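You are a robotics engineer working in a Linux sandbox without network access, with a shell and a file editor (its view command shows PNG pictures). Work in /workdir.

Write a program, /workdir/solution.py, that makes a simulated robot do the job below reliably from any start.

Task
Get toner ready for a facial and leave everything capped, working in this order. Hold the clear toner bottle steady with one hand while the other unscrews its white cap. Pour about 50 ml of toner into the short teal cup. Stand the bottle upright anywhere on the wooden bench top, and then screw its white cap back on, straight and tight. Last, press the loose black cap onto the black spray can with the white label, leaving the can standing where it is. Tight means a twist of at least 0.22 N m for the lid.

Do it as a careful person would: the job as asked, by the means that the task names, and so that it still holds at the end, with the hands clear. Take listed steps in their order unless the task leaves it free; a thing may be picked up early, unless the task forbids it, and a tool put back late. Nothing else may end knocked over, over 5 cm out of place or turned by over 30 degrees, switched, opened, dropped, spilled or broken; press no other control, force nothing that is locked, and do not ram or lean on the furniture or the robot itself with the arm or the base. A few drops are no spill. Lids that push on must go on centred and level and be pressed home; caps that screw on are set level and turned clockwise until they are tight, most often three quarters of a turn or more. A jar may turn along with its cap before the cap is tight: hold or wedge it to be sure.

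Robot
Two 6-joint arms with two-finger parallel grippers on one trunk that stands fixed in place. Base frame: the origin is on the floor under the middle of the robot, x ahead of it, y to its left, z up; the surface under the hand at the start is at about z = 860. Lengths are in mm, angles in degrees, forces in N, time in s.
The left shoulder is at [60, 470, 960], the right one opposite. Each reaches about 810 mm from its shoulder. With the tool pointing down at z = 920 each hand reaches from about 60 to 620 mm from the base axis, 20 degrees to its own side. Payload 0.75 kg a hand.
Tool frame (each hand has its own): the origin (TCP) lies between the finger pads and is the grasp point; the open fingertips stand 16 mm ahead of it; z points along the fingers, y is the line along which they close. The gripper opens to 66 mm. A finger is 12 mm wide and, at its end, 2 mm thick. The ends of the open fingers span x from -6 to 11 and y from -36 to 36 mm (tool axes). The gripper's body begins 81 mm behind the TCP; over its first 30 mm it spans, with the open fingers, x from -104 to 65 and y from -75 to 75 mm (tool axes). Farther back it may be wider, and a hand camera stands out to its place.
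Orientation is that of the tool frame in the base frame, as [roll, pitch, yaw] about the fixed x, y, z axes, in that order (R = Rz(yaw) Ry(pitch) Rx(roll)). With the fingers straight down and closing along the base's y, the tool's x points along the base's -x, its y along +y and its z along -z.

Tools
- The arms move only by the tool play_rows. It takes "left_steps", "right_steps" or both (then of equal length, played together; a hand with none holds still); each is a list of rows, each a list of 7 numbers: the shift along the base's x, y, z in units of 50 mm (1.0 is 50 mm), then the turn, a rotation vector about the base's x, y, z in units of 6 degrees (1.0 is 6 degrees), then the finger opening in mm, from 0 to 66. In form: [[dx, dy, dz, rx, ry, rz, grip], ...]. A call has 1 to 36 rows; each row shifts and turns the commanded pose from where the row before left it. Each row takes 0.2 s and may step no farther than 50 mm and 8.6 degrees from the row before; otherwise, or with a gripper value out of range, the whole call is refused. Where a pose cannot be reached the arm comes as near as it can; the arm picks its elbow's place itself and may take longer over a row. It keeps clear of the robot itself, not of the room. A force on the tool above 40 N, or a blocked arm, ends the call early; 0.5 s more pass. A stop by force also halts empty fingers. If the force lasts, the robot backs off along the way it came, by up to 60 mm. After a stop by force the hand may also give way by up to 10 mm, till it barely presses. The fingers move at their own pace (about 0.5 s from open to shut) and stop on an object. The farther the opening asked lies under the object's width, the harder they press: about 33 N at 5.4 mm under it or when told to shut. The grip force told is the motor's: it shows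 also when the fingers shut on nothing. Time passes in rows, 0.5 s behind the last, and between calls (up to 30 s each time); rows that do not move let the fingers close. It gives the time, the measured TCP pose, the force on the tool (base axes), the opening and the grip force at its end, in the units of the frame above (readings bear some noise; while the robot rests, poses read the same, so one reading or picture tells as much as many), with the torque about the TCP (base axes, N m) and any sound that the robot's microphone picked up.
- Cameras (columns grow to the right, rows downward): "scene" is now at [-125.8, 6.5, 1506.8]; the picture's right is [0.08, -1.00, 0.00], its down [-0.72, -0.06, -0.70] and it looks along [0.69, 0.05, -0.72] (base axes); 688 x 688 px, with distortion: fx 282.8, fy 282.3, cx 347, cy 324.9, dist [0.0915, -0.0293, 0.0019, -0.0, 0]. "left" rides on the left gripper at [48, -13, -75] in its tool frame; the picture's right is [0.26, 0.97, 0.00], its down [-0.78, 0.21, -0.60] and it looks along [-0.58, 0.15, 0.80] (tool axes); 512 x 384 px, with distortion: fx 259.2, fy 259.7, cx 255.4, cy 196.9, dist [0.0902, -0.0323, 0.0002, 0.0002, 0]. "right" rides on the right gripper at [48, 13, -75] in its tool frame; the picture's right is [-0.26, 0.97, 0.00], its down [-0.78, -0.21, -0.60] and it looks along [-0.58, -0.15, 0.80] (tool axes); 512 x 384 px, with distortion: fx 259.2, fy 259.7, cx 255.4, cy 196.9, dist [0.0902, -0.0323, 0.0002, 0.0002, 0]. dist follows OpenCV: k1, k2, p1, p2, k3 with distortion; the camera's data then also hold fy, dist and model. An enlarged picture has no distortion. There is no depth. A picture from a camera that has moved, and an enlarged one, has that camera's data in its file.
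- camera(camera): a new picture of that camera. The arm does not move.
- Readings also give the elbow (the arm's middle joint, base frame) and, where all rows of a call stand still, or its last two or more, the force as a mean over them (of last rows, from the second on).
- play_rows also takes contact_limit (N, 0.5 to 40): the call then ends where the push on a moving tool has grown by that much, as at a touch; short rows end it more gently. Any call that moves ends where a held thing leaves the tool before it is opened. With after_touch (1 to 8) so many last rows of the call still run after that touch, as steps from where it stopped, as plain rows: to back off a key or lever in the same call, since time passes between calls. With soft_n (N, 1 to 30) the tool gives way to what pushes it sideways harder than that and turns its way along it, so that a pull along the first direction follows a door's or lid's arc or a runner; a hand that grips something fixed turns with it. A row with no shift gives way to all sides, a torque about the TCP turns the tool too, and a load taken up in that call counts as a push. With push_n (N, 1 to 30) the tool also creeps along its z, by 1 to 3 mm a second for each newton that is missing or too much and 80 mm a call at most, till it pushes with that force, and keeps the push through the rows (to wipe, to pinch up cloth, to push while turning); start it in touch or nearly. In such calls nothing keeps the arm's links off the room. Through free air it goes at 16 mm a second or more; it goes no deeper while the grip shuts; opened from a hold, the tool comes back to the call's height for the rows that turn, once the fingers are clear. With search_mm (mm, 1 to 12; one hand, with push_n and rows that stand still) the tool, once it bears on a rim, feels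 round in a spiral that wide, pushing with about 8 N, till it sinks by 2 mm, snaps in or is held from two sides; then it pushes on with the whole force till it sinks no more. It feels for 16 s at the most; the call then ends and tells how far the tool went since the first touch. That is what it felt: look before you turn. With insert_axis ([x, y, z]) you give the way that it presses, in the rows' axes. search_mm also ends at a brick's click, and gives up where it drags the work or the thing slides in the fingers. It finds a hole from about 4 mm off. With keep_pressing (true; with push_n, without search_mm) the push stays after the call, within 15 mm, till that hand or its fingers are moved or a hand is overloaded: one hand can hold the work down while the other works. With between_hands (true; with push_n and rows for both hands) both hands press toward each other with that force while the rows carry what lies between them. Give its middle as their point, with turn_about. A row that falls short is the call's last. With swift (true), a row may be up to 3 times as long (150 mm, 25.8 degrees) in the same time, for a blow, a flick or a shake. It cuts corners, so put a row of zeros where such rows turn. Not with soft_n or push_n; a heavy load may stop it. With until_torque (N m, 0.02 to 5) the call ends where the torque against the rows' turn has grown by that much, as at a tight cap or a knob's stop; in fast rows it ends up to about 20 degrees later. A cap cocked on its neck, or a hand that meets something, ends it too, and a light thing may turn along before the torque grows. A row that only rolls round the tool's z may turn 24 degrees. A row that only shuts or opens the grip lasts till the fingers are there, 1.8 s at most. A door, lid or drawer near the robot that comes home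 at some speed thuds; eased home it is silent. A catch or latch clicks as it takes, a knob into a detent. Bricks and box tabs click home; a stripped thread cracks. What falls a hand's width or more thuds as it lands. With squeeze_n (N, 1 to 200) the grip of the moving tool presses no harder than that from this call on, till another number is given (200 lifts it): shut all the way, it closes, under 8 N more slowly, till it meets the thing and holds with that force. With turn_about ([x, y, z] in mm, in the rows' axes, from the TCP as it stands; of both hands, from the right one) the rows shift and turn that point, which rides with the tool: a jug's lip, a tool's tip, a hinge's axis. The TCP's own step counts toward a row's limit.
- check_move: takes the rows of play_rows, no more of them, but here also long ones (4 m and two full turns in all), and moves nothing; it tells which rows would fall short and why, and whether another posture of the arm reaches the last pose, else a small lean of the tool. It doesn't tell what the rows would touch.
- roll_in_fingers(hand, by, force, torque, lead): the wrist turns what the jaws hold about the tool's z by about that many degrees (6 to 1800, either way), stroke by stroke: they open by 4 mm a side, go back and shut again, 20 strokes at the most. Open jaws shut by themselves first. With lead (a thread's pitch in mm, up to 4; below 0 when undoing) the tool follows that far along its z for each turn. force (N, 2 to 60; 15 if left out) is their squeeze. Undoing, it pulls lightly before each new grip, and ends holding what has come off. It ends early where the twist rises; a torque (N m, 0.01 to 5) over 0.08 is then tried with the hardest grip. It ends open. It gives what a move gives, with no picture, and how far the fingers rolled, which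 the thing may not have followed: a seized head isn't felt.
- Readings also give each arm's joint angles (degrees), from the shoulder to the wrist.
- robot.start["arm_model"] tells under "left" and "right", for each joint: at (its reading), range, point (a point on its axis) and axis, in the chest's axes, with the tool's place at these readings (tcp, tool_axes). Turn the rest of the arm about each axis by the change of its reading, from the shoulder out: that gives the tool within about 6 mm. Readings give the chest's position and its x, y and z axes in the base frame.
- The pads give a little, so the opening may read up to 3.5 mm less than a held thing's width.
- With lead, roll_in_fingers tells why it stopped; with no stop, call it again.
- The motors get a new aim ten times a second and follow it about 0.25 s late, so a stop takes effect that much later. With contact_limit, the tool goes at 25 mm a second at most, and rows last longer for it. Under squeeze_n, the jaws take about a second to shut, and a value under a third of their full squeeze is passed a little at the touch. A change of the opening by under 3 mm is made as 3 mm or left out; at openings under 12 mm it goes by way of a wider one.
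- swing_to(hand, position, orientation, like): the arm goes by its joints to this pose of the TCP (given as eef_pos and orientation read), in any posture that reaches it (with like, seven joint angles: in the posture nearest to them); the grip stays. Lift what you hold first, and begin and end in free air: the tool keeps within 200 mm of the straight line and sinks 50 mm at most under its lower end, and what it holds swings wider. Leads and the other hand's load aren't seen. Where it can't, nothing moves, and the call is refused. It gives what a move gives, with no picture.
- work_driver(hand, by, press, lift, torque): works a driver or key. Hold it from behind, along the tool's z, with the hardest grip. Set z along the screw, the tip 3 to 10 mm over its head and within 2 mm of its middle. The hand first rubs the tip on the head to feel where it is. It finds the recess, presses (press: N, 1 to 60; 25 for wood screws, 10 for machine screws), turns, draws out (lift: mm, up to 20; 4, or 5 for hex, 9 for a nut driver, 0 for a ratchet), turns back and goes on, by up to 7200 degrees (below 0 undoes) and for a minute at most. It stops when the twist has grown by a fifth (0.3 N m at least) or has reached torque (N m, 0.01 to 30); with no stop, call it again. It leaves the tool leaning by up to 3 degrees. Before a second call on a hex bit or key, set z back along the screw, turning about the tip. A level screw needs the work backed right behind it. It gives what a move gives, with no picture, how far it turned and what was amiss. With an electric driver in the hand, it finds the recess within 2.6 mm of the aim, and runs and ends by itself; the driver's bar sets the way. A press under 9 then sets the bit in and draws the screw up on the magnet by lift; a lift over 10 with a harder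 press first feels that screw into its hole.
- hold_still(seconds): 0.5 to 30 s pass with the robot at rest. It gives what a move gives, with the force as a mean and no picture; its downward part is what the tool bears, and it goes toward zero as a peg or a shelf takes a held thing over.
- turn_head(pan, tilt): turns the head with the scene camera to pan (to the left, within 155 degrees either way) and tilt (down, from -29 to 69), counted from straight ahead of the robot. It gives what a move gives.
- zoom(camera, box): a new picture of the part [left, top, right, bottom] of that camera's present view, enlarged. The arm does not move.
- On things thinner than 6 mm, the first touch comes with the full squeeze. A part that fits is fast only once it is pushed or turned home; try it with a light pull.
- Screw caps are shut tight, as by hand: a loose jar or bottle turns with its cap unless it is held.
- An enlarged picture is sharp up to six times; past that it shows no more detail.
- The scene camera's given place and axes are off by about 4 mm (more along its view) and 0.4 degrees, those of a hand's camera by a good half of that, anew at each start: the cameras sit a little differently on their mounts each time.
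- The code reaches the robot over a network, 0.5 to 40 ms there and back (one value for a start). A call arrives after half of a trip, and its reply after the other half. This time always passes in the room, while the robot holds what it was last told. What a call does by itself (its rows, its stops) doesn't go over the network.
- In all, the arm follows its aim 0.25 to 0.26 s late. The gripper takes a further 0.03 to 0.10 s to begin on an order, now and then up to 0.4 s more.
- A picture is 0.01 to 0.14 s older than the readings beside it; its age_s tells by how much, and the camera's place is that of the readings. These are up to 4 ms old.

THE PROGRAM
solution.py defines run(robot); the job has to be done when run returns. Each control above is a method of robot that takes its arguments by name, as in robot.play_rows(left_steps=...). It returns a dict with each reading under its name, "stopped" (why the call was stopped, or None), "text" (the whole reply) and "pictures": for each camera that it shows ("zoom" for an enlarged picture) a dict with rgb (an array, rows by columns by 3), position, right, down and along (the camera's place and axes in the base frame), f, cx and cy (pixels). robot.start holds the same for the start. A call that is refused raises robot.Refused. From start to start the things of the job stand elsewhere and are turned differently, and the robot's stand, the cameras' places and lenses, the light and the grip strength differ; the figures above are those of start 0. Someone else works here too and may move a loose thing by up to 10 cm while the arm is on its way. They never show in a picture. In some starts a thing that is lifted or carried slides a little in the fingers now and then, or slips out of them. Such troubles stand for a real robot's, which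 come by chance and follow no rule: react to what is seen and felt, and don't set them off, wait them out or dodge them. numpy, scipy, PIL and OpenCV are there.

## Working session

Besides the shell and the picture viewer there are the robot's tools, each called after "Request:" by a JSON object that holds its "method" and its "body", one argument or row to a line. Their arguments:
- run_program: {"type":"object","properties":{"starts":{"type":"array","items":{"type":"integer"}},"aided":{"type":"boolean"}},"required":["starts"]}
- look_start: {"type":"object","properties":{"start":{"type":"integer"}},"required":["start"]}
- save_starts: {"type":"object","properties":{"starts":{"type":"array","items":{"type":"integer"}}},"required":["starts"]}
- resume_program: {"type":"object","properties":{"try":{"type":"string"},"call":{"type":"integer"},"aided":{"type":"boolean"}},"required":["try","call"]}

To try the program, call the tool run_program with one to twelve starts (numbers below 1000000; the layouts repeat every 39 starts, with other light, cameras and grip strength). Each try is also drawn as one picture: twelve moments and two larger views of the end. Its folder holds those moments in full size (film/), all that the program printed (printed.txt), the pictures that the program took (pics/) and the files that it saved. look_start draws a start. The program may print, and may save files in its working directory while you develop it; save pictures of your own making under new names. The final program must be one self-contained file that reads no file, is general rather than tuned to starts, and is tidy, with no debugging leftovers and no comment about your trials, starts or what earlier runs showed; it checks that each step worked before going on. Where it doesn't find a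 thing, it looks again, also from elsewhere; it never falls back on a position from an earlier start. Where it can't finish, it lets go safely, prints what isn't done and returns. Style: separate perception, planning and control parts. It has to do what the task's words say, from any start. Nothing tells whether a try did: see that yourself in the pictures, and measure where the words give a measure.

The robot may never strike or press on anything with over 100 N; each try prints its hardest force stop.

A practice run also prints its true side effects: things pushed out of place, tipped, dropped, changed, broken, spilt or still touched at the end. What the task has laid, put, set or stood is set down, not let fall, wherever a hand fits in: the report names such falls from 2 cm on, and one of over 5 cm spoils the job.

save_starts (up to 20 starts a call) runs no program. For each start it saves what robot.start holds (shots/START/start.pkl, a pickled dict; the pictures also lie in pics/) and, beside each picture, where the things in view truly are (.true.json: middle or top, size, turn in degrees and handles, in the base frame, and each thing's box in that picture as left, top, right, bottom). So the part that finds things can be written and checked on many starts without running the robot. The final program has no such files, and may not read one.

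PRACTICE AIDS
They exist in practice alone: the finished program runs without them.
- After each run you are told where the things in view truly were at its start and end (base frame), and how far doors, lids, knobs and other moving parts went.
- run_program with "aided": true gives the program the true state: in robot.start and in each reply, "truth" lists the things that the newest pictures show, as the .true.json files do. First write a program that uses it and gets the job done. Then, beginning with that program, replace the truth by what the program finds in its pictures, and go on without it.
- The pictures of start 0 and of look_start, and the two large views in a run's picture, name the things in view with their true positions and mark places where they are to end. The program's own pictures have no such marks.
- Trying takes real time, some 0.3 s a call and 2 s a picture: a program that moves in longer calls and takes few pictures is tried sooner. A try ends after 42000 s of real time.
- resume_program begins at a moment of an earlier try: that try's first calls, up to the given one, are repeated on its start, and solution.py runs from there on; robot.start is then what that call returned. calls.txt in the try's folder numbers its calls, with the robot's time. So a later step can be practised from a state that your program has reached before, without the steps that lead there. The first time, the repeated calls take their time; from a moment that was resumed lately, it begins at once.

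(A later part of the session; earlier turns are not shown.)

```bash
cd /workdir/dev; cat src/h_job.py src/z_dbg.py
```

```text
# ======================================================================================
# The job
# ======================================================================================

class Job(Hands):
    """The steps of the job. Each can be begun again with everything standing on the bench."""

    WANTED_ML = 50.0
    STROKE, LEAD = 150.0, 0.012  # degrees that a stroke turns the cap, and mm that it rises for each
    TIGHT, WRIST_FRICTION = 0.28, 0.06  # N m

    def __init__(self, robot):
        super().__init__(robot)
        self.bottle = BOTTLE

    # ---- the bottle and its cap

    def steady_bottle(self):
        """Has the left hand hold the bottle as it stands where the right hand can work on it."""
        shape, planner = self.bottle, self.planner
        for _ in range(3):
            if not self.world.loads["left"]:
                if planner.steadying(shape):
                    self.take(shape, lambda: planner.steadying(shape))
                    return
                self.lift(self.take(shape, lambda: planner.take("left", shape, (10, 20, 30, 40))))
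            self.set_down("left", planner.work_spot)
        raise Trouble("the bottle does not stay within the right hand's reach")

    def sight(self, shape, seat):
        """The pose of a part at this height on the steadied bottle, or None if it isn't there."""
        guess = standing(self.world.held_pose("left").p, seat)
        return self.eyes.look(shape, guess, spread=(6, 6, 0.5, 0.7, 0.7), within=(BOTTLE, OPEN_BOTTLE))

    def reach_for_lid(self, wound):
        """Brings the right fingers around the cap on the steadied bottle, the wrist wound up by so much."""
        lid = self.sight(LID, LID_SEAT)
        neck = (lid or self.world.held_pose("left")).p
        way = self.approach(lambda: plan_of(self.planner.turning(neck, self.world.body("left"), wound)))
        self.rig.grip("right", GRASPS[LID].opening)
        self.rig.move("right", way.tool, mm=6, within=0.8)
        return way.tool

    def wind_back(self, tool):
        """Lets go of the cap and turns the wrist back to `tool` for another stroke."""
        rig, joints = self.rig, self.rig.joints("right")
        rig.grip("right", 40)
        rig.roll("right", joints[5] - rig.arms["right"].solve(tool, joints, margin=0.0)[5], rate=22)
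        rig.settle("right", tool, 0.8)

    def lid_comes_off(self):
        rig = self.rig
        tools = {hand: rig.pose(hand) for hand in HANDS}
        rig.move("right", tools["right"].shifted(20 * UP), mm=3)
        rises = {hand: rig.pose(hand).p[2] - tools[hand].p[2] for hand in HANDS}
        if rises["left"] < 4 and rises["right"] > 15 and self.grips("right", LID):
            return True
        rig.move("right", tools["right"], mm=3)
        return False

    def unscrew(self):
        rig, world = self.rig, self.world
        tool = self.reach_for_lid(self.STROKE / 2)
        for stroke in range(8):
            if stroke:
                self.wind_back(tool.shifted(min(stroke, 2) * self.STROKE * self.LEAD * UP))
            self.close("right", LID)
            rig.roll("right", self.STROKE, rise=self.STROKE * self.LEAD)
            if stroke >= 2 and self.lid_comes_off():
                self.bottle = OPEN_BOTTLE
                world.loads = {"left": Load(OPEN_BOTTLE, world.loads["left"].grip), "right": nominal_load(LID, 90)}
                return self.lift("right", 20)
        raise Trouble("the white cap does not come off")

    def uncap(self):
        if self.bottle is BOTTLE:
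            self.steady_bottle()
            self.unscrew()
            self.set_down("right", lambda: self.planner.put_aside("right"))
            self.stand_back("right")

    # ---- the pour

    def tip(self, plan, start, end, rate):
        tilts = np.linspace(start, end, 1 + int(np.ceil(abs(end - start) / rate)))[1:]
        self.rig.follow("left", [plan.tool(self.world.loads["left"], tilt) for tilt in tilts])

    def measure(self, plan):
        seen = self.eyes.volume("right", self.watched_cup)
        if seen is None or np.linalg.norm((seen[1].p - plan.cup.p)[:2]) > 12:
            raise Trouble("the cup is no longer under the bottle")
        self.watched_cup = seen[1]
        return seen[0]

    def run_toner(self, plan, tilt):
        """Tips the bottle on from `tilt` for a slow stream, and back as the cup gets its measure; gives the last tilt."""
        history = []
        try:
            while True:
                volume = self.measure(plan)
                if volume > 0:
                    history.append((self.rig.reading["t"], volume))
                elif history and history[-1][1] > 20:
                    raise Trouble("the toner's level is lost from view")
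                flow = np.polyfit(*np.transpose(history[-3:]), 1)[0] if len(history) > 1 else 3.0 * (volume > 0)
                missing = self.WANTED_ML - volume
                if missing < 0.5 + 1.1 * flow:
                    return tilt
                if tilt >= Pour.TILTS[-1]:
                    raise Trouble("no more toner comes out of the bottle")
                step = np.clip(0.35 * (np.clip(missing / 4, 1.2, 3.0) - flow), -1.0, 1.0)
                self.rig.follow("left", [plan.tool(self.world.loads["left"], tilt + step)])
                tilt += step
        finally:
            if self.grips("left", OPEN_BOTTLE):
                self.tip(plan, tilt, Pour.TILTS[0], 6)

    def pour(self):
        if self.world.loads["left"] is None:
            self.take(OPEN_BOTTLE, lambda: self.planner.take("left", OPEN_BOTTLE, (10, 20)))
        self.lift("left")
        for _ in range(3):
            plan = self.approach(self.planner.pour, CUP)
            lookout = self.planner.watch(plan)
            if lookout is None:
                raise Trouble("the right camera cannot look into the cup")
            self.travel("right", lookout)
            if not self.refresh(CUP):
                break
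        else:
            raise Trouble("the cup keeps moving")
        self.watched_cup, tilt = plan.cup, 58
        for _ in range(3):
            if self.measure(plan) > self.WANTED_ML - 4:
                break
            self.check_hold("left", ("scene", "right"))
            self.tip(plan, Pour.TILTS[0], tilt, 3)
            tilt = self.run_toner(plan, tilt) - 4
        self.poured = self.measure(plan)
        self.stand_back("right")

    # ---- closing the bottle

    def lid_over(self, neck, height, azimuth):
        return holding(self.world.loads["right"], neck.p, height, azimuth)

    def lid_height(self):
        return self.world.held_pose("right").p[2] - BENCH_Z

    def seat_lid(self):
        """Lowers the held cap over the neck, by eye, and anew wherever it lands on the rim."""
        rig, world = self.rig, self.world
        neck = self.sight(COLLAR, COLLAR_SEAT) or world.held_pose("left")
        azimuth = self.approach(lambda: self.planner.lid_azimuth(neck.p)).tool.azimuth
        self.check_hold("right", ("scene", "right"))
        for _ in range(8):
            rig.move("right", self.lid_over(neck, MOUTH + 6, azimuth), mm=5, within=0.8)
            neck = self.sight(COLLAR, COLLAR_SEAT) or neck
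            self.eyes.check_grip("right", spread=(2, 2, 0.5, 1, 1))
            rig.move("right", self.lid_over(neck, MOUTH + 3, azimuth), mm=3, within=0.5)
            rig.move("right", self.lid_over(neck, MOUTH - 6, azimuth), mm=2)
            if self.lid_height() < MOUTH - 3:
                rig.move("right", self.lid_over(neck, LID_SEAT + 1, azimuth), mm=2)
                if self.lid_height() < LID_SEAT + 7:
                    return
            grip = world.loads["right"].grip
            world.loads["right"] = Load(LID, grip.shifted((self.lid_height() - MOUTH) * UP))
            self.eyes.check_grip("right", spread=(2, 2, 0.3, 1, 1))
        raise Trouble("the white cap does not go onto the neck")

    def tighten(self, tool):
        """Turns the cap clockwise, stroke by stroke, until it resists enough or the bottle turns along."""
        rig, twists = self.rig, []
        for _ in range(6):
            self.close("right", LID)
            turned, step = 0.0, 6.0
            while turned < self.STROKE:
                rig.roll("right", -step, rise=-step * self.LEAD, rate=5)
                turned += step
                twists.append(rig.twist("right") - self.WRIST_FRICTION)
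                if min(twists[-2:]) > self.TIGHT and len(twists) > 1 or np.sum(np.array(twists[-12:]) > 0.8 * self.TIGHT) > 9:
                    return
                step = 12.0 if twists[-1] < 0.05 else 3.0
            self.wind_back(tool)
        raise Trouble("the white cap does not get tight")

    def recap(self):
        rig, world = self.rig, self.world
        self.steady_bottle()
        if self.bottle is OPEN_BOTTLE:
            self.lift(self.take(LID, lambda: self.planner.take("right", LID, (90,))))
            self.seat_lid()
            grip = world.loads["right"].grip
            self.bottle, world.loads = BOTTLE, {"left": Load(BOTTLE, world.loads["left"].grip), "right": None}
            rig.roll("right", -self.STROKE, rise=-self.STROKE * self.LEAD, rate=8, about=grip)
            neck = (rig.pose("right") @ grip).p
            tool = plan_of(self.planner.turning(neck, world.body("left"), -self.STROKE / 2)).tool
            self.wind_back(tool)
        else:
            tool = self.reach_for_lid(-self.STROKE / 2)
        self.tighten(tool)
        rig.relax("right")
        self.let_go()
        self.refresh(BOTTLE)

    # ---- the can

    def press_cap(self, hand, tool):
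        """Presses the held cap down till it snaps home; tells whether it did."""
        rig = self.rig
        rig.sounds = ""
        try:
            rig.move(hand, tool.shifted(-1.5 * UP), mm=4)
            for _ in range(18):
                if "snap" in rig.sounds or rig.force(hand)[2] > 36:
                    break
                rig.lean(hand, tool, 2.5)
            rig.relax(hand)
        except Stopped:
            pass
        return "snap" in rig.sounds

    def cap_can(self):
        rig, world = self.rig, self.world
        self.refresh(CAN)
        hand = self.take(CAP, self.planner.take_cap)
        self.lift(hand)
        for _ in range(3):
            azimuth = self.approach(lambda: self.planner.cap_over_can(hand), CAN).tool.azimuth
            self.check_hold(hand, ("scene", hand))
            rig.move(hand, holding(world.loads[hand], world.places[CAN].p, CAP_HOVER, azimuth), mm=6, within=1.0)
            if self.press_cap(hand, holding(world.loads[hand], world.places[CAN].p, CAP_REST, azimuth)):
                world.loads[hand] = None
                world.places[CAPPED_CAN] = world.places.pop(CAN)
                return self.let_go()
            self.lift(hand, CAP_HOVER - CAP_REST)
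        raise Trouble("the black cap does not snap onto the can")

    # ---- all of it

    def attempt(self, step, tries=4):
        """Does a step, and after a mishap clears the hands and begins it again; tells whether it got done."""
        for count in range(tries):
            try:
                if count:
                    self.let_go()
                step()
                return True
            except (Trouble, self.rig.robot.Refused) as trouble:
                print(f"{step.__name__}: {trouble}")
        return False

    def do(self):
        steps = [(self.survey, "finding the things"), (self.uncap, "unscrewing the white cap"), (self.pour, "pouring the toner"),
                 (self.recap, "screwing the white cap back on"), (self.cap_can, "pressing the black cap onto the can")]
        for index, (step, _) in enumerate(steps):
            if not self.attempt(step):
                self.attempt(self.let_go, tries=2)
                print("Not done: " + "; ".join(name for _, name in steps[index:]) + ".")
                return
        print(f"Done: about {self.poured:.0f} ml of toner are in the cup, and bottle and can are capped.")


def run(robot):
    Job(robot).do()


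import pickle, os, time, traceback
np.set_printoptions(suppress=True,linewidth=200,precision=1)
LOG=[]; STACK=[]; OUT=open('dbg.txt','w'); J=[None]
def say(*a): print(' '*len(STACK),*a,file=OUT,flush=True)
TN={BOTTLE:'toner bottle',OPEN_BOTTLE:'toner bottle',LID:'lid',CUP:'mixing cup',CAN:'deodorant can',CAPPED_CAN:'deodorant can',CAP:'deodorant can cap'}
class Spy:
    def __init__(s,robot):
        s._r=robot; s.start=robot.start; s.Refused=robot.Refused; s.n=0; s.truth={}
    def __getattr__(s,name):
        f=getattr(s._r,name)
        def g(**kw):
            s.n+=1; r=f(**kw); rig=J[0].rig
            for t in r.get('truth') or []: s.truth[t['name']]=t
            if name in('camera','zoom'):
                pic=dict(list(r['pictures'].values())[0]); v=rig._view(kw['camera'],pic); W=J[0].world
                pic['rgb']=cv2.imencode('.jpg',pic['rgb'],[1,97,cv2.IMWRITE_JPEG_SAMPLING_FACTOR,cv2.IMWRITE_JPEG_SAMPLING_FACTOR_444])[1]
                LOG.append(dict(tag=f'{s.n}:'+'/'.join(STACK[-3:]),cam=kw['camera']+('_zoom' if name=='zoom' else ''),pic=pic,pose=tuple(v.pose),truth=r.get('truth'),t=rig.reading['t'],
                    tool={h:tuple(rig.pose(h)) for h in HANDS},q={h:rig.joints(h) for h in HANDS},w={h:rig.width(h) for h in HANDS},places={k.name:tuple(p) for k,p in W.places.items()},
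                    loads={h:l and (l.shape.name,tuple(l.grip)) for h,l in W.loads.items()}))
            extra=[l for l in r['text'].split('\n') if not l.startswith(('left_','right_','chest','head','t:','stops so far')) and 'joints allow' not in l and ('heard' in l or name not in('camera','zoom'))]
            if extra or r['stopped']: say('!',s.n,name,r['stopped'],str(extra)[:200])
            return r
        return g
def brief(x):
    if isinstance(x,Shape): return x.name
    if isinstance(x,Approach): return f'{x.hand} q{x.joints.round()} {x.tool.p-860*UP} az{x.tool.azimuth:.0f}'
    if isinstance(x,Pour): return f'pour az{x.azimuth:.0f} side{x.side} h{x.heights} q{x.joints.round()}'
    if isinstance(x,Pose): return str(x.p-860*UP)
    if isinstance(x,(float,np.floating)): return '%.2f'%x
    if isinstance(x,np.ndarray): return str(x)
    if isinstance(x,(list,tuple)) and len(x)<5: return '('+','.join(brief(y) for y in x)+')'
    if isinstance(x,(str,int,bool,type(None),np.bool_)): return str(x)
    return '.'
def tpose(shape):
    t=J[0].rig.robot.truth.get(TN.get(shape)); 
    return t and (np.array(t.get('centre') or t.get('top'))-860*UP)
def trace(cls,name,enter=True,post=None,quiet=False):
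    f=getattr(cls,name)
    def g(self,*a,**k):
        rig=J[0].rig; head=f"{name}({','.join(brief(x) for x in a)})"
        if enter: say(f"[{rig.robot.n} L{len(LOG)} t{rig.reading['t']:.0f}]",head)
        STACK.append(name); t=time.process_time()
        try: r=f(self,*a,**k)
        except Exception as e:
            STACK.pop(); say('EXC',name,repr(e)[:150]); raise
        STACK.pop(); t=time.process_time()-t; p=post(self,r,*a,**k) if post else ''
        if (not enter or post) and not (quiet and not r): say('' if enter else f'L{len(LOG)}',head if not enter else name,'->',brief(r),p,'cpu%.0f'%t if t>2 else '')
        return r
    g.__name__=name; setattr(cls,name,g)
def state(h):
    rig=J[0].rig; return f"{h} {rig.pose(h).p-860*UP} F{rig.force(h)} w{rig.width(h)} ff{rig.reading[h+'_finger_force']}"
def heldvs(h):
    W=J[0].world; l=W.loads[h]
    if not l: return ''
    P=W.held_pose(h); c={LID:9,CAP:24.5}.get(l.shape,69); t=tpose(l.shape)
    return f'grip{l.grip.p} tilt{angle_between(P.axis,UP):.1f} mid{P.apply([0,0,c])-860*UP} true{t}'
for n in 'survey uncap pour recap cap_can steady_bottle unscrew seat_lid tighten take set_down let_go find find_by_hand release lift run_toner'.split(): trace(Job,n)
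trace(Job,'close',False,lambda s,r,h,sh:state(h))
trace(Job,'lid_comes_off',False,lambda s,r:state('right')+' '+state('left'))
trace(Job,'lid_height',False,lambda s,r:state('right'))
trace(Job,'press_cap',False,lambda s,r,h,t:state(h))
trace(Job,'measure',False,lambda s,r,p:f"t{s.rig.reading['t']} tilt{angle_between(s.world.held_pose('left').axis,UP):.1f}")
trace(Rig,'twist',False,lambda s,r,h:f'q6 {s.joints(h)[5]}')
trace(Eyes,'look',False,lambda s,r,sh,*a,**k:f'true{tpose(sh)}')
trace(Eyes,'search',False)
_rl=read_level
def read_level(v,c):
    r=_rl(v,c); say('level %.1f contrast %.2f'%r); return r
trace(Eyes,'doubtful',False,quiet=True)
trace(Eyes,'check_grip',False,lambda s,r,h,*a,**k:heldvs(h))
for n in 'take steadying work_spot put_aside lid_azimuth pour watch take_cap cap_over_can'.split(): trace(Planner,n,False)
def run(robot):
    job=J[0]=Job(Spy(robot))
    try: job.do()
    except Exception: traceback.print_exc(file=OUT); print('CRASH',traceback.format_exc()[-300:])
    finally:
        rig=job.rig; C=rig.calibration; say('end',rig.robot.n,rig.reading['t'],[round(C.misfit(t,C.scene_error,rig.arms[t.hand].error).std(),1).item() for t in C.ties])
        for k in('toner bottle','lid','mixing cup','deodorant can','deodorant can cap'): say({a:b for a,b in rig.robot.truth.get(k,{}).items() if a not in('size','box')})
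        pickle.dump(LOG,open('log.pkl','wb')); pickle.dump(dict(start=robot.start,err={h:rig.arms[h].error for h in HANDS},scene=C.scene_error,solid=job.world.clutter and np.packbits(job.world.clutter.solid),front=job.world.clutter and job.world.clutter.front),open('cal.pkl','wb'))
```

```bash
cd /workdir/dev; cat src/d_find.py src/d_world.py
```

```text
def colour_match(shape, view, colour, attitude, places):
    """For each place, how well the picture's colours suit the shape standing or lying there."""
    eye = attitude.shifted(places.mean(0)).inverse().apply(view.pose.p)
    rim, _, outward, _ = shape.outline(eye)
    beside = (rim + 5 * unit(outward))[::max(1, len(rim) // 24)]
    total = 0
    for band in shape.bands:
        spread = np.array([0.08, 0.14, 0.25]) + 0.17 * np.abs(band.colour)
        likeness = np.exp(-0.5 * (((colour - band.colour) / spread) ** 2).sum(-1)).astype(np.float32)
        face = shape.wall(np.linspace(band.low, band.high, 3), heading(eye) + np.array([-45, -15, 15, 45]))
        if band.high > shape.height - 4 and eye[2] > shape.height:
            face = np.r_[face, shape.wall([shape.height], np.arange(0, 360, 45)) * [0.7, 0.7, 1]]
        around = beside[np.abs(beside[:, 2] - np.clip(beside[:, 2], band.low, band.high)) < 12]
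        for points, weight in ((face, 1.0), (around, -0.6)):
            if len(points):
                total = total + weight * view.sample(places[:, None] + attitude.apply(points), likeness)[0].mean(1)
    return total / len(shape.bands)


def search_shape(shape, view, centre, radius, hidden=None, attitudes=(standing((0, 0)),)):
    """The best fit of a shape on the bench within `radius` of `centre`, or None if it isn't seen there."""
    colour = log_colour(view.rgb)
    wood = wood_colour(colour)
    if wood is None:
        return None
    colour -= wood
    x, y = np.meshgrid(*[np.arange(-radius, radius + 1, 4.0)] * 2)
    places = np.c_[x.ravel() + centre[0], y.ravel() + centre[1], 0 * x.ravel()]
    peaks = []
    for attitude in attitudes:
        match = colour_match(shape, view, colour, attitude, places).reshape(x.shape)
        for k in np.flatnonzero((match == ndimage.maximum_filter(match, 7)) & (match > 0.3)):
            peaks.append((match.flat[k], attitude, places[k]))
    finder, best, best_worth = EdgeFinder(view, hidden), None, 0.0
    for _, attitude, place in sorted(peaks, key=lambda peak: -peak[0])[:6]:
        spread = STANDING if abs(attitude.axis[2]) > 0.9 else LOOSE
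        fit = fit_shape(shape, attitude.shifted(place), [finder], spread, reaches=(12, 6, 3, 1.5, 1))
        if fit.support > 0.64 and fit.share > 0.45:
            match = colour_match(shape, view, colour, fit.pose, np.zeros((1, 3)))[0]
            if match > 0.35 and match * fit.support > best_worth:
                best, best_worth = fit, match * fit.support
    return best


class Clutter:
    """Where things of unknown shape may be: the space that no view has seen through to bare wood."""

    CORNER, CELL, CELLS = np.array([200.0, -440.0, BENCH_Z + 5]), 8.0, (72, 145, 20)

    def __init__(self, views):
        self.points = self.CORNER + self.CELL * np.moveaxis(np.indices(self.CELLS), 0, -1)
        flat = self.points.reshape(self.CELLS[0], -1, 3)
        solid = np.ones(flat.shape[:2], bool)
        for view in views:
            wood, inside = view.sample(flat, cv2.erode(wood_mask(view.rgb).astype(np.uint8), square(3)) * np.uint8(255))
            rays = unit(flat - view.pose.p)
            solid &= ~((wood > 200) & inside & (rays[..., 2] < -0.35) & (rays @ view.pose.axis > 0.5))
        self.solid = solid.reshape(self.CELLS)
        self.front = self.points[np.argmax(self.solid[:, :, 0].mean(1) < 0.5), 0, 0, 0]
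        self.solid[self.points[..., 0] < self.front + 30] = False
        self.field = None

    def settle(self, known):
        """Takes out the known things (shape: pose) and what rests on nothing, and measures distances."""
        for shape, pose in known.items():
            self.solid[np.linalg.norm((self.points - pose.p)[..., :2], axis=-1) < shape.radius + 16] = False
        labels, _ = ndimage.label(self.solid)
        ground = cv2.morphologyEx(self.solid[:, :, 0].astype(np.uint8), cv2.MORPH_OPEN, square(2)) > 0
        self.solid &= np.isin(labels, labels[:, :, 0][ground])
        self.field = self.CELL * ndimage.distance_transform_edt(np.pad(~self.solid, ((0, 0), (0, 0), (0, 14)), constant_values=True))

    def distance(self, points):
        cells = (points.reshape(-1, 3) - self.CORNER).T / self.CELL
        within = ndimage.map_coordinates(self.field, cells, order=1, mode="nearest").reshape(points.shape[:-1])
        return within + np.maximum(self.CORNER[0] - points[..., 0], 0)


def cup_inner_radius(height):
    return 27.0 + 0.095 * (height - CUP_FLOOR)


def cup_volume(level):
    """Millilitres in the cup at a level above the bench."""
    low, high = cup_inner_radius(CUP_FLOOR), cup_inner_radius(level)
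    return max(0.0, np.pi * (level - CUP_FLOOR) * (low * low + low * high + high * high) / 3000)


def far_wall(cup, eye, levels):
    """Points on the cup's inner wall across from the eye, a row for each level, and which show over the rim."""
    eye = cup.inverse().apply(eye)
    z, angle = np.meshgrid(levels, np.radians(heading(-eye) + np.linspace(-50, 50, 41)), indexing="ij")
    points = np.stack([cup_inner_radius(z) * np.cos(angle), cup_inner_radius(z) * np.sin(angle), z], -1)
    at_rim = meet_level(eye, points - eye, CUP.height)
    return cup.apply(points), np.hypot(at_rim[..., 0], at_rim[..., 1]) < cup_inner_radius(CUP.height) - 1.2


def read_level(view, cup):
    """The level at which the teal inner wall gives way to grey liquid, and the contrast of that edge."""
    levels = np.arange(0, 62, 0.1)
    points, shown = far_wall(cup, view.pose.p, levels)
    redness = view.sample(points, log_colour(view.rgb)[..., 0])[0]

    def contrast(gap):
        return [np.median(step[ok]) if ok.sum() > 8 else 0.0 for step, ok in zip(redness[:-gap] - redness[gap:], shown)]

    coarse = np.r_[np.zeros(15), contrast(30), np.zeros(15)]
    fine = np.r_[np.zeros(7), contrast(14), np.zeros(7)]
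    best = int(np.argmax(coarse + fine))
    return levels[best], max(coarse[best], fine[best])


# ======================================================================================
# Perception: what is where
# ======================================================================================

# A held thing: its shape, and its pose in the tool's frame.
Load = namedtuple("Load", "shape grip")


def box_skin(box):
    lines = [np.linspace(low, high, 2 + int((high - low) / 19)) for low, high in box]
    points = np.stack(np.meshgrid(*lines), -1).reshape(-1, 3)
    return points[np.isclose(points[..., None], box).any((1, 2))]


class Body:
    """The room that an arm takes up at given joints."""

    # Finger rail, motor, bracket and camera, in the tool's frame.
    BOXES = np.array([(-28, 28, -76, 76, -98, -72), (-38, 32, -27, 27, -140, -75), (-112, -35, -25, 25, -140, -95),
                      (30, 65, -25, 25, -92, -70)], float).reshape(-1, 3, 2)
    SKIN = np.concatenate([box_skin(box) for box in BOXES])

    def __init__(self, arm, q, width, load=None):
        self.tool, self.width, self.load = arm.true_pose(q), width, load
        _, elbow, wrist = arm.chain(q + arm.error[:6])
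        self.links = [(arm.shoulder, elbow, 45.0), (elbow, wrist, 40.0), (wrist, self.tool.apply([0, 0, -150]), 38.0)]

    @staticmethod
    def finger_size(back):
        """Half the breadth, and the thickness, of a finger this far behind its tip."""
        return 8.5 + 0.3 * back, 3.0 + 0.34 * back

    def balls(self):
        """Middles and radii of balls that cover hand and arm, without the fingers."""
        middles = [self.tool.apply(self.SKIN)] + [np.linspace(a, b, 9) for a, b, _ in self.links]
        return np.concatenate(middles), np.r_[np.zeros(len(self.SKIN)), np.repeat([r for _, _, r in self.links], 9)]

    def finger_points(self):
        back, across, outer, side = (a.ravel() for a in np.meshgrid([0, 15, 32, 50, 70], [-1, 0, 1], [0, 1], [-1, 1]))
        breadth, thickness = self.finger_size(back)
        return self.tool.apply(np.c_[2 + across * breadth, side * (self.width / 2 + outer * thickness), 16 - back])

    def load_points(self):
        return (self.tool @ self.load.grip).apply(self.load.shape.skin) if self.load else np.empty((0, 3))

    def distance(self, points, ignored=()):
        local = self.tool.inverse().apply(points)
        back, aside = 16 - local[..., 2], np.abs(local[..., 1]) - self.width / 2
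        breadth, thickness = self.finger_size(np.clip(back, 0, 88))
        parts = [box_distance(np.stack([np.abs(local[..., 0] - 2) - breadth, np.maximum(-aside, aside - thickness),
                                        np.maximum(-back, back - 88)], -1))]
        parts += [box_distance(np.maximum(box[:, 0] - local, local - box[:, 1])) for box in self.BOXES]
        for a, b, radius in self.links:
            along = np.clip((points - a) @ (b - a) / ((b - a) @ (b - a)), 0, 1)
            parts.append(np.linalg.norm(points - a - along[..., None] * (b - a), axis=-1) - radius)
        if self.load and self.load.shape not in ignored:
            parts.append(self.load.shape.distance(self.load.grip.inverse().apply(local)))
        return np.min(parts, 0)


class World:
    """What is known of the things on the bench and in the hands."""

    def __init__(self, rig):
        self.rig = rig
        self.places = {}
        self.loads = dict.fromkeys(HANDS)
        self.clutter = None

    def body(self, hand):
        return Body(self.rig.arms[hand], self.rig.joints(hand), self.rig.width(hand), self.loads[hand])

    def held_pose(self, hand):
        return self.rig.pose(hand) @ self.loads[hand].grip

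    def distance(self, points, ignored=()):
        """How far points are from the known things on the bench."""
        return np.min([np.full(points.shape[:-1], 1e3)] + [shape.distance(place.inverse().apply(points))
                                                          for shape, place in self.places.items() if shape not in ignored], 0)

    def hider(self, ignored=(), bodies=None):
        """A test for points that lie inside the arms or the known things."""
        bodies = [self.body(hand) for hand in HANDS] if bodies is None else bodies
        return lambda points: np.min([self.distance(points, ignored)] + [body.distance(points, ignored) for body in bodies], 0) < 1


def visible_share(shape, pose, view, hidden):
    points = pose.apply(shape.outline(pose.inverse().apply(view.pose.p))[0])[::3]
    return np.mean(view.inside(view.project(points), 6) & ~hidden(sight_lines(points, view.pose.p)).any(1))


class Eyes:
    """Takes pictures, without moving the arms, and keeps the world up to date."""

    TILES = [(x, y) for x in (340, 560) for y in (-260, 0, 260, 480)]
    SLIDE = (2.5, 0.7, 6, 1, 5)  # a held thing hardly shifts or tips toward a finger

    def __init__(self, rig, world):
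        self.rig, self.world = rig, world

    def tiles(self):
        return [self.rig.zoom("scene", on_bench(tile), 150) for tile in self.TILES]

    def close_up(self, camera, shape, pose):
        return self.rig.zoom(camera, pose.apply([0, 0, shape.height / 2]), np.hypot(shape.height / 2, shape.radius) + 14)

    def look(self, shape, guess, cameras=("scene",), spread=STANDING, within=()):
        """The shape's pose near a guess, by the first camera that shows it; None if none does."""
        hidden = self.world.hider((shape, *within))
        for camera in cameras:
            if visible_share(shape, guess, self.rig.lens(camera), hidden) > 0.3:
                finder = EdgeFinder(self.close_up(camera, shape, guess), hidden)
                fit = fit_shape(shape, guess, [finder], spread, reaches=(8, 4, 2, 1))
                if fit.support > 0.6 and fit.share > 0.25:
                    return fit.pose
        return None

    def search(self, shape, views, centres, radius, attitudes=(standing((0, 0)),)):
        """The likeliest pose of a shape in these views, or None."""
        hidden = self.world.hider((shape,))
        fits = [search_shape(shape, view, centre, radius, hidden, attitudes) for view, centre in zip(views, centres)]
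        fits = [fit for fit in fits if fit and self.world.distance(fit.pose.apply([0, 0, shape.height / 2]), (shape,)) > 8]
        return max(fits, key=lambda fit: fit.support * min(fit.share, 0.7)).pose if fits else None

    def search_around(self, shape, point, camera="scene", **options):
        return self.search(shape, [self.rig.zoom(camera, on_bench(point, shape.height / 2), 190)], [point], 140, **options)

    def doubtful(self, skipped=None):
        """The things on the bench that are in plain view of the scene camera, but not where they were."""
        places = {shape: place for shape, place in self.world.places.items() if shape is not skipped}
        if not places:
            return []
        middles = np.array([place.apply([0, 0, shape.height / 2]) for shape, place in places.items()])
        centre = (middles.min(0) + middles.max(0)) / 2
        view = self.rig.zoom("scene", centre, np.linalg.norm(middles - centre, axis=1).max() + 90)
        shapes = []
        for shape, place in places.items():
            hidden = self.world.hider((shape,))
            if visible_share(shape, place, view, hidden) > 0.45:
                fit = fit_shape(shape, place, [EdgeFinder(view, hidden)], reaches=(5, 2.5, 1.5))
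                if fit.support < 0.6 or np.linalg.norm(fit.pose.p - place.p) > 5:
                    shapes.append(shape)
        return shapes

    def check_grip(self, hand, cameras=("scene",), spread=SLIDE):
        """Measures anew how the held thing sits in the fingers; tells whether it was seen."""
        shape, grip = self.world.loads[hand]
        tool, hidden = self.rig.pose(hand), self.world.hider((shape,))
        finders = [EdgeFinder(self.close_up(camera, shape, tool @ grip), hidden) for camera in cameras
                   if visible_share(shape, tool @ grip, self.rig.lens(camera), hidden) > 0.2]
        fit = fit_shape(shape, grip, finders, spread, (10, 5, 2.5, 1.5, 1), [tool] * len(finders))
        if fit.support > 0.5:
            self.world.loads[hand] = Load(shape, fit.pose)
        return fit.support > 0.5

    def volume(self, camera, cup):
        """Millilitres in the cup (0 if no liquid shows) and its pose in this view; None if it has gone."""
        view = self.close_up(camera, CUP, cup)
        fit = fit_shape(CUP, cup, [EdgeFinder(view, self.world.hider((CUP,)))], (8, 8, 3, 0.3, 0.3))
        if fit.support < 0.5:
            return None
        level, contrast = read_level(view, fit.pose)
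        return cup_volume(level) if contrast > 0.28 else 0.0, fit.pose
```

```bash
cd /workdir/dev; cat src/b_bench.py src/c_shapes.py
```

```text
# ======================================================================================
# Perception: the bench top as a map, and calibration of arms and cameras against it
# ======================================================================================

def blur(image, sigma):
    return cv2.GaussianBlur(image, (0, 0), sigma)


def square(n):
    return np.ones((n, n), np.uint8)


def log_colour(rgb, sigma=1.0):
    """Red over green, green over blue, and brightness, all as logarithms."""
    log = np.log(blur(rgb.astype(np.float32), sigma) + 6)
    return np.stack([log[..., 0] - log[..., 1], log[..., 1] - log[..., 2], log.mean(-1)], -1)


def wood_colour(colour, valid=True):
    """The log colour of the bench in this picture, or None if it shows no bench."""
    likely = valid & (np.abs(colour[..., 0] - 0.27) < 0.19) & (np.abs(colour[..., 1] - 0.4) < 0.3) & (colour[..., 2] > 3.9)
    return np.median(colour[likely], 0) if likely.sum() > 500 else None


def wood_mask(rgb, valid=True):
    colour = log_colour(rgb)
    wood = wood_colour(colour, valid)
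    if wood is None:
        return np.zeros(rgb.shape[:2], bool)
    mask = valid & np.all(np.abs(colour - wood) < [0.075, 0.13, 0.75], axis=-1)
    return cv2.morphologyEx(mask.astype(np.uint8), cv2.MORPH_CLOSE, square(3)) > 0


def wood_grain(rgb, valid):
    """The grain of a flattened picture, freed of light and shade, and where there is any."""
    mask = cv2.erode(wood_mask(rgb, valid).astype(np.uint8), square(7)).astype(np.float32)
    grey = np.log(rgb.astype(np.float32).mean(-1) + 6) * mask

    def smooth(image, sigma):
        return blur(image, sigma) / (blur(mask, sigma) + 1e-4)

    detail = (smooth(grey, 1.1) - smooth(grey, 5)) * mask
    return np.clip(detail / np.sqrt(smooth(detail ** 2, 12) + 2e-5), -2.5, 2.5), mask > 0


class GrainMap:
    """The bench's grain at 1 mm a cell, as the scene camera sees it from its given pose."""

    def __init__(self, views):
        x, y = np.meshgrid(np.arange(230, 720.0), np.arange(-480, 720.0), indexing="ij")
        self.points = np.stack([x, y, np.full_like(x, BENCH_Z)], -1)
        self.eye = views[0].given.p
        layers = [wood_grain(*view.at(view.given).sample(self.points, blur(view.rgb, 0.6))) for view in views]
        count = np.sum([mask for _, mask in layers], 0)
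        self.mask = count > 0
        self.grain = (np.sum([grain for grain, _ in layers], 0) / np.maximum(count, 1)).astype(np.float32)
        self.slopes = np.dstack([self.grain, *np.gradient(self.grain)])

    def _flatten(self, view):
        rgb, valid = view.sample(self.points)
        rays = self.points - view.pose.p
        distance = np.linalg.norm(rays, axis=-1)
        sharp = distance ** 2 < -3.5 * rays[..., 2] * view.focal[0]
        return wood_grain(rgb, valid & sharp & (rays @ view.pose.axis > 0.5 * distance))

    def _match_patches(self, view, search, twists, half=36):
        """Pairs of bench points: where the view puts a patch of grain, and where the map has it."""
        grain, mask = self._flatten(view)
        padded = np.pad(self.grain, search + half)
        cover = cv2.blur(mask.astype(np.float32), (2 * half, 2 * half), borderType=cv2.BORDER_CONSTANT)
        cells = np.argwhere(cover[::24, ::24] > 0.55) * 24
        pairs = []
        for i, j in cells[::max(1, len(cells) // 45)]:
            window = padded[i:i + 2 * (search + half), j:j + 2 * (search + half)]
            peaks = []
            for twist in twists:
                warp = cv2.getRotationMatrix2D((float(j), float(i)), twist, 1)
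                warp[:, 2] += (half - j, half - i)
                patch = cv2.warpAffine(grain, warp, (2 * half, 2 * half))
                _, best, _, (column, row) = cv2.minMaxLoc(cv2.matchTemplate(window, patch, cv2.TM_CCORR))
                peaks.append((best / (patch ** 2).sum(), row - search, column - search))
            pairs.append([self.points[i, j], self.points[i, j] + [*max(peaks)[1:], 0]])
        return np.array(pairs).reshape(-1, 2, 3)

    def _align_patches(self, view, search, twists, tolerance):
        pairs = self._match_patches(view, search, twists)
        if len(pairs) < 5:
            return None
        seen, mapped = pairs[:, 0], pairs[:, 1]
        affine, good = cv2.estimateAffine2D(seen[:, :2].copy(), mapped[:, :2].copy(), ransacReprojThreshold=tolerance)
        if affine is None:
            return None

        def misfit(x):
            hits = meet_level(view.pose.p + x[:3], (seen - view.pose.p) @ turn(x[3:]).T, BENCH_Z)
            return (hits - mapped)[:, :2] * [1, 0.4]

        good, x = good[:, 0] > 0, np.zeros(6)
        for _ in range(2):
            if good.sum() < 5:
                return None
            x = least_squares(lambda x: np.r_[misfit(x)[good].ravel(), x / [15, 15, 15, 4, 4, 4]], x, loss="soft_l1").x
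            good = np.linalg.norm(misfit(x), axis=1) < 0.6 * tolerance
        return view.at(Pose(view.pose.p + x[:3], turn(x[3:]) @ view.pose.R))

    def _align_pixels(self, view):
        """Gauss-Newton on the grain itself. Gives the view, its correlation and the bench points used."""
        grain, mask = self._flatten(view)
        mask = cv2.erode((mask & self.mask).astype(np.uint8), square(3))[::2, ::2] > 0
        count = mask.sum() // 100 * 100
        if count < 1500:
            return view, 0.0, None
        values = grain[::2, ::2][mask][:count]
        rays = self.points[::2, ::2][mask][:count] - view.pose.p
        origin, rotation = view.pose.p, np.eye(3)
        for _ in range(15):
            hits = meet_level(origin, rays @ rotation.T, BENCH_Z)
            cells = (hits - self.points[0, 0]).astype(np.float32).reshape(-1, 100, 3)
            found = cv2.remap(self.slopes, cells[..., 1], cells[..., 0], cv2.INTER_LINEAR).reshape(-1, 3)
            arms = hits - origin
            slope = np.c_[found[:, 1:], -(found[:, 1:] * arms[:, :2]).sum(1) / arms[:, 2]]
            jacobian = np.c_[slope, np.radians(np.cross(arms, slope))]
            misfit = values - found[:, 0]
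            weighted = jacobian / (1 + (misfit[:, None] / 0.8) ** 2)
            step = 1.5 * np.linalg.solve(weighted.T @ jacobian + np.eye(6), weighted.T @ misfit)
            origin, rotation = origin + step[:3], turn(step[3:]) @ rotation
            if np.abs(step).max() < 0.01:
                break
        return view.at(Pose(origin, rotation @ view.pose.R)), np.corrcoef(values, found[:, 0])[0, 1], hits

    def tie(self, view):
        """Rays to the same bench points from a hand camera (its own axes) and from the scene camera."""
        for search, twists, tolerance in ((70, np.arange(-10, 10.1, 2.5), 6), (14, [0], 3)):
            view = self._align_patches(view, search, twists, tolerance)
            if view is None:
                return None
        for _ in range(2):
            view, correlation, hits = self._align_pixels(view)
        if correlation < 0.55:
            return None
        hits = hits[np.linspace(0, len(hits) - 1, 41).astype(int)]
        return (hits - view.pose.p) @ view.pose.R, hits - self.eye


class Calibration:
    """Finds the errors of both arms and all cameras from hand pictures tied to the grain map."""

    Tie = namedtuple("Tie", "hand joints given hand_rays scene_rays")
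    SCENE_SPREAD = np.r_[[4.0] * 3, [0.4] * 3]

    def __init__(self, arms):
        self.arms = arms
        self.scene_error = np.zeros(6)
        self.grain_map = None
        self.ties = []

    def scene_view(self, picture):
        view = View(picture)
        return view.at(Pose(view.given.p + self.scene_error[:3], turn(self.scene_error[3:]) @ view.given.R))

    def hand_view(self, hand, joints, picture):
        view = View(picture)
        return view.at(self.arms[hand].camera_pose(joints, view.given))

    def add(self, hand, joints, picture):
        """Uses a hand picture if its bench can be matched; tells whether it could."""
        view = self.hand_view(hand, joints, picture)
        rays = self.grain_map.tie(view)
        if rays is not None:
            self.ties.append(self.Tie(hand, joints, view.given, *rays))
            self._fit()
        return rays is not None

    def count(self, hand):
        return sum(tie.hand == hand for tie in self.ties)

    def misfit(self, tie, scene_error, arm_error):
        camera = self.arms[tie.hand].camera_pose(tie.joints, tie.given, arm_error)
        by_hand = meet_level(camera.p, tie.hand_rays @ camera.R.T, BENCH_Z)
        by_scene = meet_level(self.grain_map.eye + scene_error[:3], tie.scene_rays @ turn(scene_error[3:]).T, BENCH_Z)
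        return (by_hand - by_scene)[:, :2].ravel()

    def _fit(self):
        spread = np.r_[self.SCENE_SPREAD, Arm.ERROR_SPREAD, Arm.ERROR_SPREAD]
        parts = {"left": slice(6, 24), "right": slice(24, 42)}

        def residuals(x):
            return np.concatenate([self.misfit(tie, x[:6], x[parts[tie.hand]]) / 1.5 for tie in self.ties] + [x / spread])

        x = np.r_[self.scene_error, self.arms["left"].error, self.arms["right"].error]
        x = least_squares(residuals, x, x_scale=spread, max_nfev=6).x
        self.scene_error = x[:6]
        for hand in HANDS:
            self.arms[hand].error = x[parts[hand]]


# ======================================================================================
# Perception: the things of the job as turned shapes, fitted to their outlines in pictures
# ======================================================================================

# How the inner side of an edge differs from the outer one, as weights on log red, green and blue.
PALE, DARK, TEAL, COOL = (-0.3, 0, 1.3), (-0.6, -0.4, 0), (-1.0, 0.5, 0.5), (-1.5, 0, 1.5)

# Log colours of surfaces, counted from that of the bench.
WHITE, CLEAR, GREEN_BLUE = (-0.16, -0.26, 0.28), (-0.19, -0.26, -0.05), (-0.79, -0.21, -0.4)
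GLOSSY_BLACK, MATT_BLACK = (-0.17, -0.28, -1.1), (-0.07, -0.15, -1.1)

Band = namedtuple("Band", "low high colour")
Side = namedtuple("Side", "low high look")
Ring = namedtuple("Ring", "radius height facing look")


class Shape:
    """A turned shape: its profile (height, radius), its bands of colour and the edges that it shows.

    A Side is the silhouette between two heights. A Ring is a circular edge whose outer side lies
    `facing` (1: beyond a top face, -1: below a bottom face, 0: outward from a flat ring).
    """

    def __init__(self, name, profile, bands, edges):
        self.name = name
        self.heights, self.radii = np.array(profile, float).T
        self.height, self.radius = self.heights[-1], self.radii.max()
        self.bands, self.edges = bands, edges
        self.skin = self.wall(np.linspace(0, self.height, 2 + int(self.height / 12)), np.arange(0, 360, 30))

    def radius_at(self, z):
        return np.interp(z, self.heights, self.radii)

    def wall(self, heights, bearings):
        z, angle = (a.ravel() for a in np.meshgrid(heights, np.radians(bearings)))
        return np.c_[self.radius_at(z) * np.cos(angle), self.radius_at(z) * np.sin(angle), z]

    def distance(self, points):
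        """Roughly how far points (in the shape's frame) lie outside it."""
        z = points[..., 2]
        return box_distance(np.stack([np.hypot(points[..., 0], points[..., 1]) - self.radius_at(z),
                                      np.maximum(-z, z - self.height)], -1))

    def outline(self, eye):
        """Edge points seen from `eye` (all in the shape's frame), their tangents, outward ways and looks."""
        bearing, distance = np.arctan2(eye[1], eye[0]), np.hypot(eye[0], eye[1]) + 1e-6
        rows = []
        for edge in self.edges:
            if isinstance(edge, Side):
                z = np.tile(np.arange(edge.low, edge.high + 0.1, 1.5), 2)
                r = self.radius_at(z)
                slope = self.radius_at(z + 0.5) - self.radius_at(z - 0.5)
                cosine = (r + slope * (eye[2] - z)) / distance
                angle = bearing + np.arccos(np.clip(cosine, -1, 1)) * np.repeat([1, -1], len(z) // 2)
                radial = np.c_[np.cos(angle), np.sin(angle), 0 * z]
                tangent, outward, keep = radial * slope[:, None] + UP, radial - slope[:, None] * UP, np.abs(cosine) < 0.95
            else:
                angle = np.linspace(0, 2 * np.pi, int(max(16, 3.5 * edge.radius)), endpoint=False)
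                r, z = np.full_like(angle, edge.radius), np.full_like(angle, edge.height)
                radial = np.c_[np.cos(angle), np.sin(angle), 0 * z]
                wall_seen = distance * np.cos(angle - bearing) > edge.radius
                face_seen = (eye[2] - edge.height) * edge.facing > 0
                keep = (wall_seen != face_seen) | (edge.facing == 0)
                tangent, outward = np.cross(UP, radial), radial + edge.facing * UP
            points = radial * r[:, None] + z[:, None] * UP
            rows.append(np.c_[points, tangent, outward, np.tile(edge.look, (len(z), 1))][keep])
        rows = np.concatenate(rows)
        rows = rows[self.distance(sight_lines(rows[:, :3], eye)).min(1) > -0.7]
        return rows[:, :3], rows[:, 3:6], rows[:, 6:9], rows[:, 9:]


def sight_lines(points, eye):
    """Points along the way from each point toward the eye."""
    way = eye - points
    length = np.linalg.norm(way, axis=-1, keepdims=True)
    return points[:, None] + (way / length * np.minimum(length - 25, 450))[:, None] * np.linspace(0.075, 1, 56)[:, None] ** 2


BOTTLE_BODY = [(0, 22.0), (3, 25.0), (88, 25.0), (95, 23.6), (104, 19.5), (113, 14.5), (118, 12.7)]
BOTTLE_BANDS = [Band(4, 14, CLEAR), Band(35, 65, WHITE), Band(88, 110, CLEAR)]
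BOTTLE_EDGES = [Side(6, 78, COOL), Ring(22.7, 0.5, -1, COOL)]
COLLAR_SEAT, LID_SEAT, MOUTH = 119.3, 123.0, 138.0
COLLAR_EDGES = [Ring(14.9, COLLAR_SEAT + 2, 1, PALE), Ring(14.9, COLLAR_SEAT, -1, PALE)]

BOTTLE = Shape("toner bottle", BOTTLE_BODY + [(LID_SEAT - 0.1, 12.7), (LID_SEAT, 14.9), (141, 14.9)],
               BOTTLE_BANDS + [Band(126, 140, WHITE)], BOTTLE_EDGES + [Side(125, 139, PALE), Ring(14.9, 141, 1, PALE)])
OPEN_BOTTLE = Shape("open bottle", BOTTLE_BODY + [(121, 11.0), (MOUTH, 11.0)], BOTTLE_BANDS, BOTTLE_EDGES + COLLAR_EDGES)
COLLAR = Shape("bottle's collar", [(0, 14.9), (2, 14.9)], [], [Ring(14.9, 2, 1, PALE), Ring(14.9, 0, -1, PALE)])
LID = Shape("white cap", [(0, 14.9), (18, 14.9)], [Band(3, 17, WHITE)],
            [Side(2, 16, PALE), Ring(14.9, 18, 1, PALE), Ring(14.9, 0, -1, PALE)])
CAN = Shape("spray can", [(0, 19.5), (2, 21.9), (83, 21.9), (90, 19.8), (98, 15.5), (104, 11.2), (108, 10.5),
                          (108.1, 5.6), (122, 5.6)],
            [Band(25, 70, WHITE), Band(86, 102, GLOSSY_BLACK), Band(112, 121, WHITE)],
            [Side(82, 102, DARK), Side(20, 78, COOL), Side(3, 12, DARK), Side(110, 120.5, PALE),
             Ring(5.6, 122, 1, PALE), Ring(20.0, 0.3, -1, DARK)])
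CAP = Shape("black cap", [(0, 21.9), (49, 21.9)], [Band(4, 22, MATT_BLACK), Band(28, 48, MATT_BLACK)],
            [Side(2, 47, DARK), Ring(21.9, 49, 1, DARK), Ring(21.9, 0, -1, DARK)])
CAP_SEAT = 90.0
CAPPED_CAN = Shape("capped can", [(0, 19.5), (2, 21.9), (CAP_SEAT + 49, 21.9)],
                   [Band(25, 70, WHITE), Band(CAP_SEAT + 4, CAP_SEAT + 48, MATT_BLACK)],
                   [Side(82, CAP_SEAT + 47, DARK), Side(20, 78, COOL), Side(3, 12, DARK),
                    Ring(21.9, CAP_SEAT + 49, 1, DARK), Ring(20.0, 0.3, -1, DARK)])
CUP = Shape("teal cup", [(0, 29.4), (69.3, 35.8)], [Band(6, 30, GREEN_BLUE), Band(40, 66, GREEN_BLUE)],
            [Side(3, 67, TEAL), Ring(35.8, 69.3, 1, TEAL), Ring(29.4, 0, -1, TEAL)])

CUP_FLOOR = 4.5

# support: the part of the visible outline that has an edge; share: the part of the outline that is visible
Fit = namedtuple("Fit", "pose support share")


class EdgeFinder:
    """Looks for a shape's edges in one view. `hidden` tells which points in space are inside other things."""

    def __init__(self, view, hidden=None):
        self.view, self.hidden = view, hidden
        self.log = np.log(blur(view.rgb.astype(np.float32), 1.0) + 12)

    def search(self, shape, pose, reach):
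        """Edge points (shape's frame), picture normals, pixels found, weights, and pixels per mm."""
        view = self.view
        points, tangents, outward, looks = shape.outline(pose.inverse().apply(view.pose.p))
        world = pose.apply(points)
        pixels = view.project(world)
        scale = view.focal[0] / np.linalg.norm(world - view.pose.p, axis=1)
        keep = view.inside(pixels, 6)
        if self.hidden is not None:
            keep &= ~self.hidden(sight_lines(world, view.pose.p)).any(1)
        if not keep.any():
            return None
        points, tangents, outward, looks, world, pixels, scale = (
            a[keep] for a in (points, tangents, outward, looks, world, pixels, scale))
        along = unit(view.project(world + 0.1 * tangents @ pose.R.T) - pixels)
        normals = along[:, ::-1] * [1, -1]
        normals *= np.sign(((view.project(world + 0.1 * outward @ pose.R.T) - pixels) * normals).sum(1))[:, None]
        count = int(np.ceil(max(reach * np.median(scale), 2.5) * 2))
        offsets = np.arange(-count - 3, count + 4) / 2
        strip = 0
        for aside in (-1.5, 0, 1.5):
            grid = (pixels[:, None] + aside * along[:, None] + offsets[:, None] * normals[:, None]).astype(np.float32)
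            strip = strip + cv2.remap(self.log, grid[..., 0], grid[..., 1], cv2.INTER_LINEAR, borderMode=cv2.BORDER_REPLICATE)
        signal = np.einsum("nkc,nc->nk", strip / 3, looks)
        contrast = signal[:, :-6] - signal[:, 6:]
        offsets = offsets[3:-3]
        best = np.argmax(contrast * (1 - 0.4 * (offsets / offsets[-1]) ** 2), axis=1)
        peak = contrast[np.arange(len(best)), best]
        near = (np.abs(offsets - offsets[best, None]) <= 2) * np.maximum(contrast - 0.6 * peak[:, None], 0) + 1e-9
        found = pixels + normals * ((near * offsets).sum(1) / near.sum(1))[:, None]
        return points, normals, found, np.clip((peak - 0.05) / 0.12, 0, 1), scale


STANDING = (30, 30, 1e-3, 1e-3, 1e-3)
LOOSE = (15, 15, 15, 8, 8)


def fit_shape(shape, guess, finders, spread=STANDING, reaches=(6, 3, 1.5, 1), carriers=None):
    """The pose near `guess` at which the shape's edges fit the pictures.

    `spread` is how far shift and tilt may be from the guess. With `carriers` (a tool pose for each
    picture) the shape rides in the hand, and the poses are in the tool's frame.
    """
    spread, pivot = np.array(spread, float), np.array([0, 0, shape.height / 2])
    carriers = carriers or [Pose(np.zeros(3), np.eye(3))] * len(finders)

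    def placed(x):
        return guess @ Pose(np.zeros(3), np.eye(3)).turned(turn([x[3], x[4], 0]), pivot).shifted(x[:3])

    def misfit(x):
        return np.concatenate([((finder.view.project((carrier @ placed(x)).apply(points)) - found) * normals).sum(1) / scale
                               for finder, carrier, (points, normals, found, _, scale) in edges])

    x = np.zeros(5)
    for reach in reaches:
        edges = [(finder, carrier, finder.search(shape, carrier @ placed(x), reach)) for finder, carrier in zip(finders, carriers)]
        edges = [edge for edge in edges if edge[2] is not None]
        if not edges:
            return Fit(guess, 0.0, 0.0)
        strength = np.concatenate([edge[2][3] for edge in edges])
        noise = np.concatenate([0.6 + 1.5 / edge[2][4] for edge in edges])
        for width in (reach, reach / 2, reach / 3):
            weight = np.sqrt(strength / (1 + (misfit(x) / (width * noise)) ** 2) ** 2) / noise
            x = least_squares(lambda x: np.r_[misfit(x) * weight, x / spread], x, x_scale=spread, max_nfev=3).x
    whole = sum(len(shape.outline((carrier @ placed(x)).inverse().apply(finder.view.pose.p))[0]) for finder, carrier, _ in edges)
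    return Fit(placed(x), np.mean(strength * (np.abs(misfit(x)) < 0.7 * noise)), len(strength) / whole)
```

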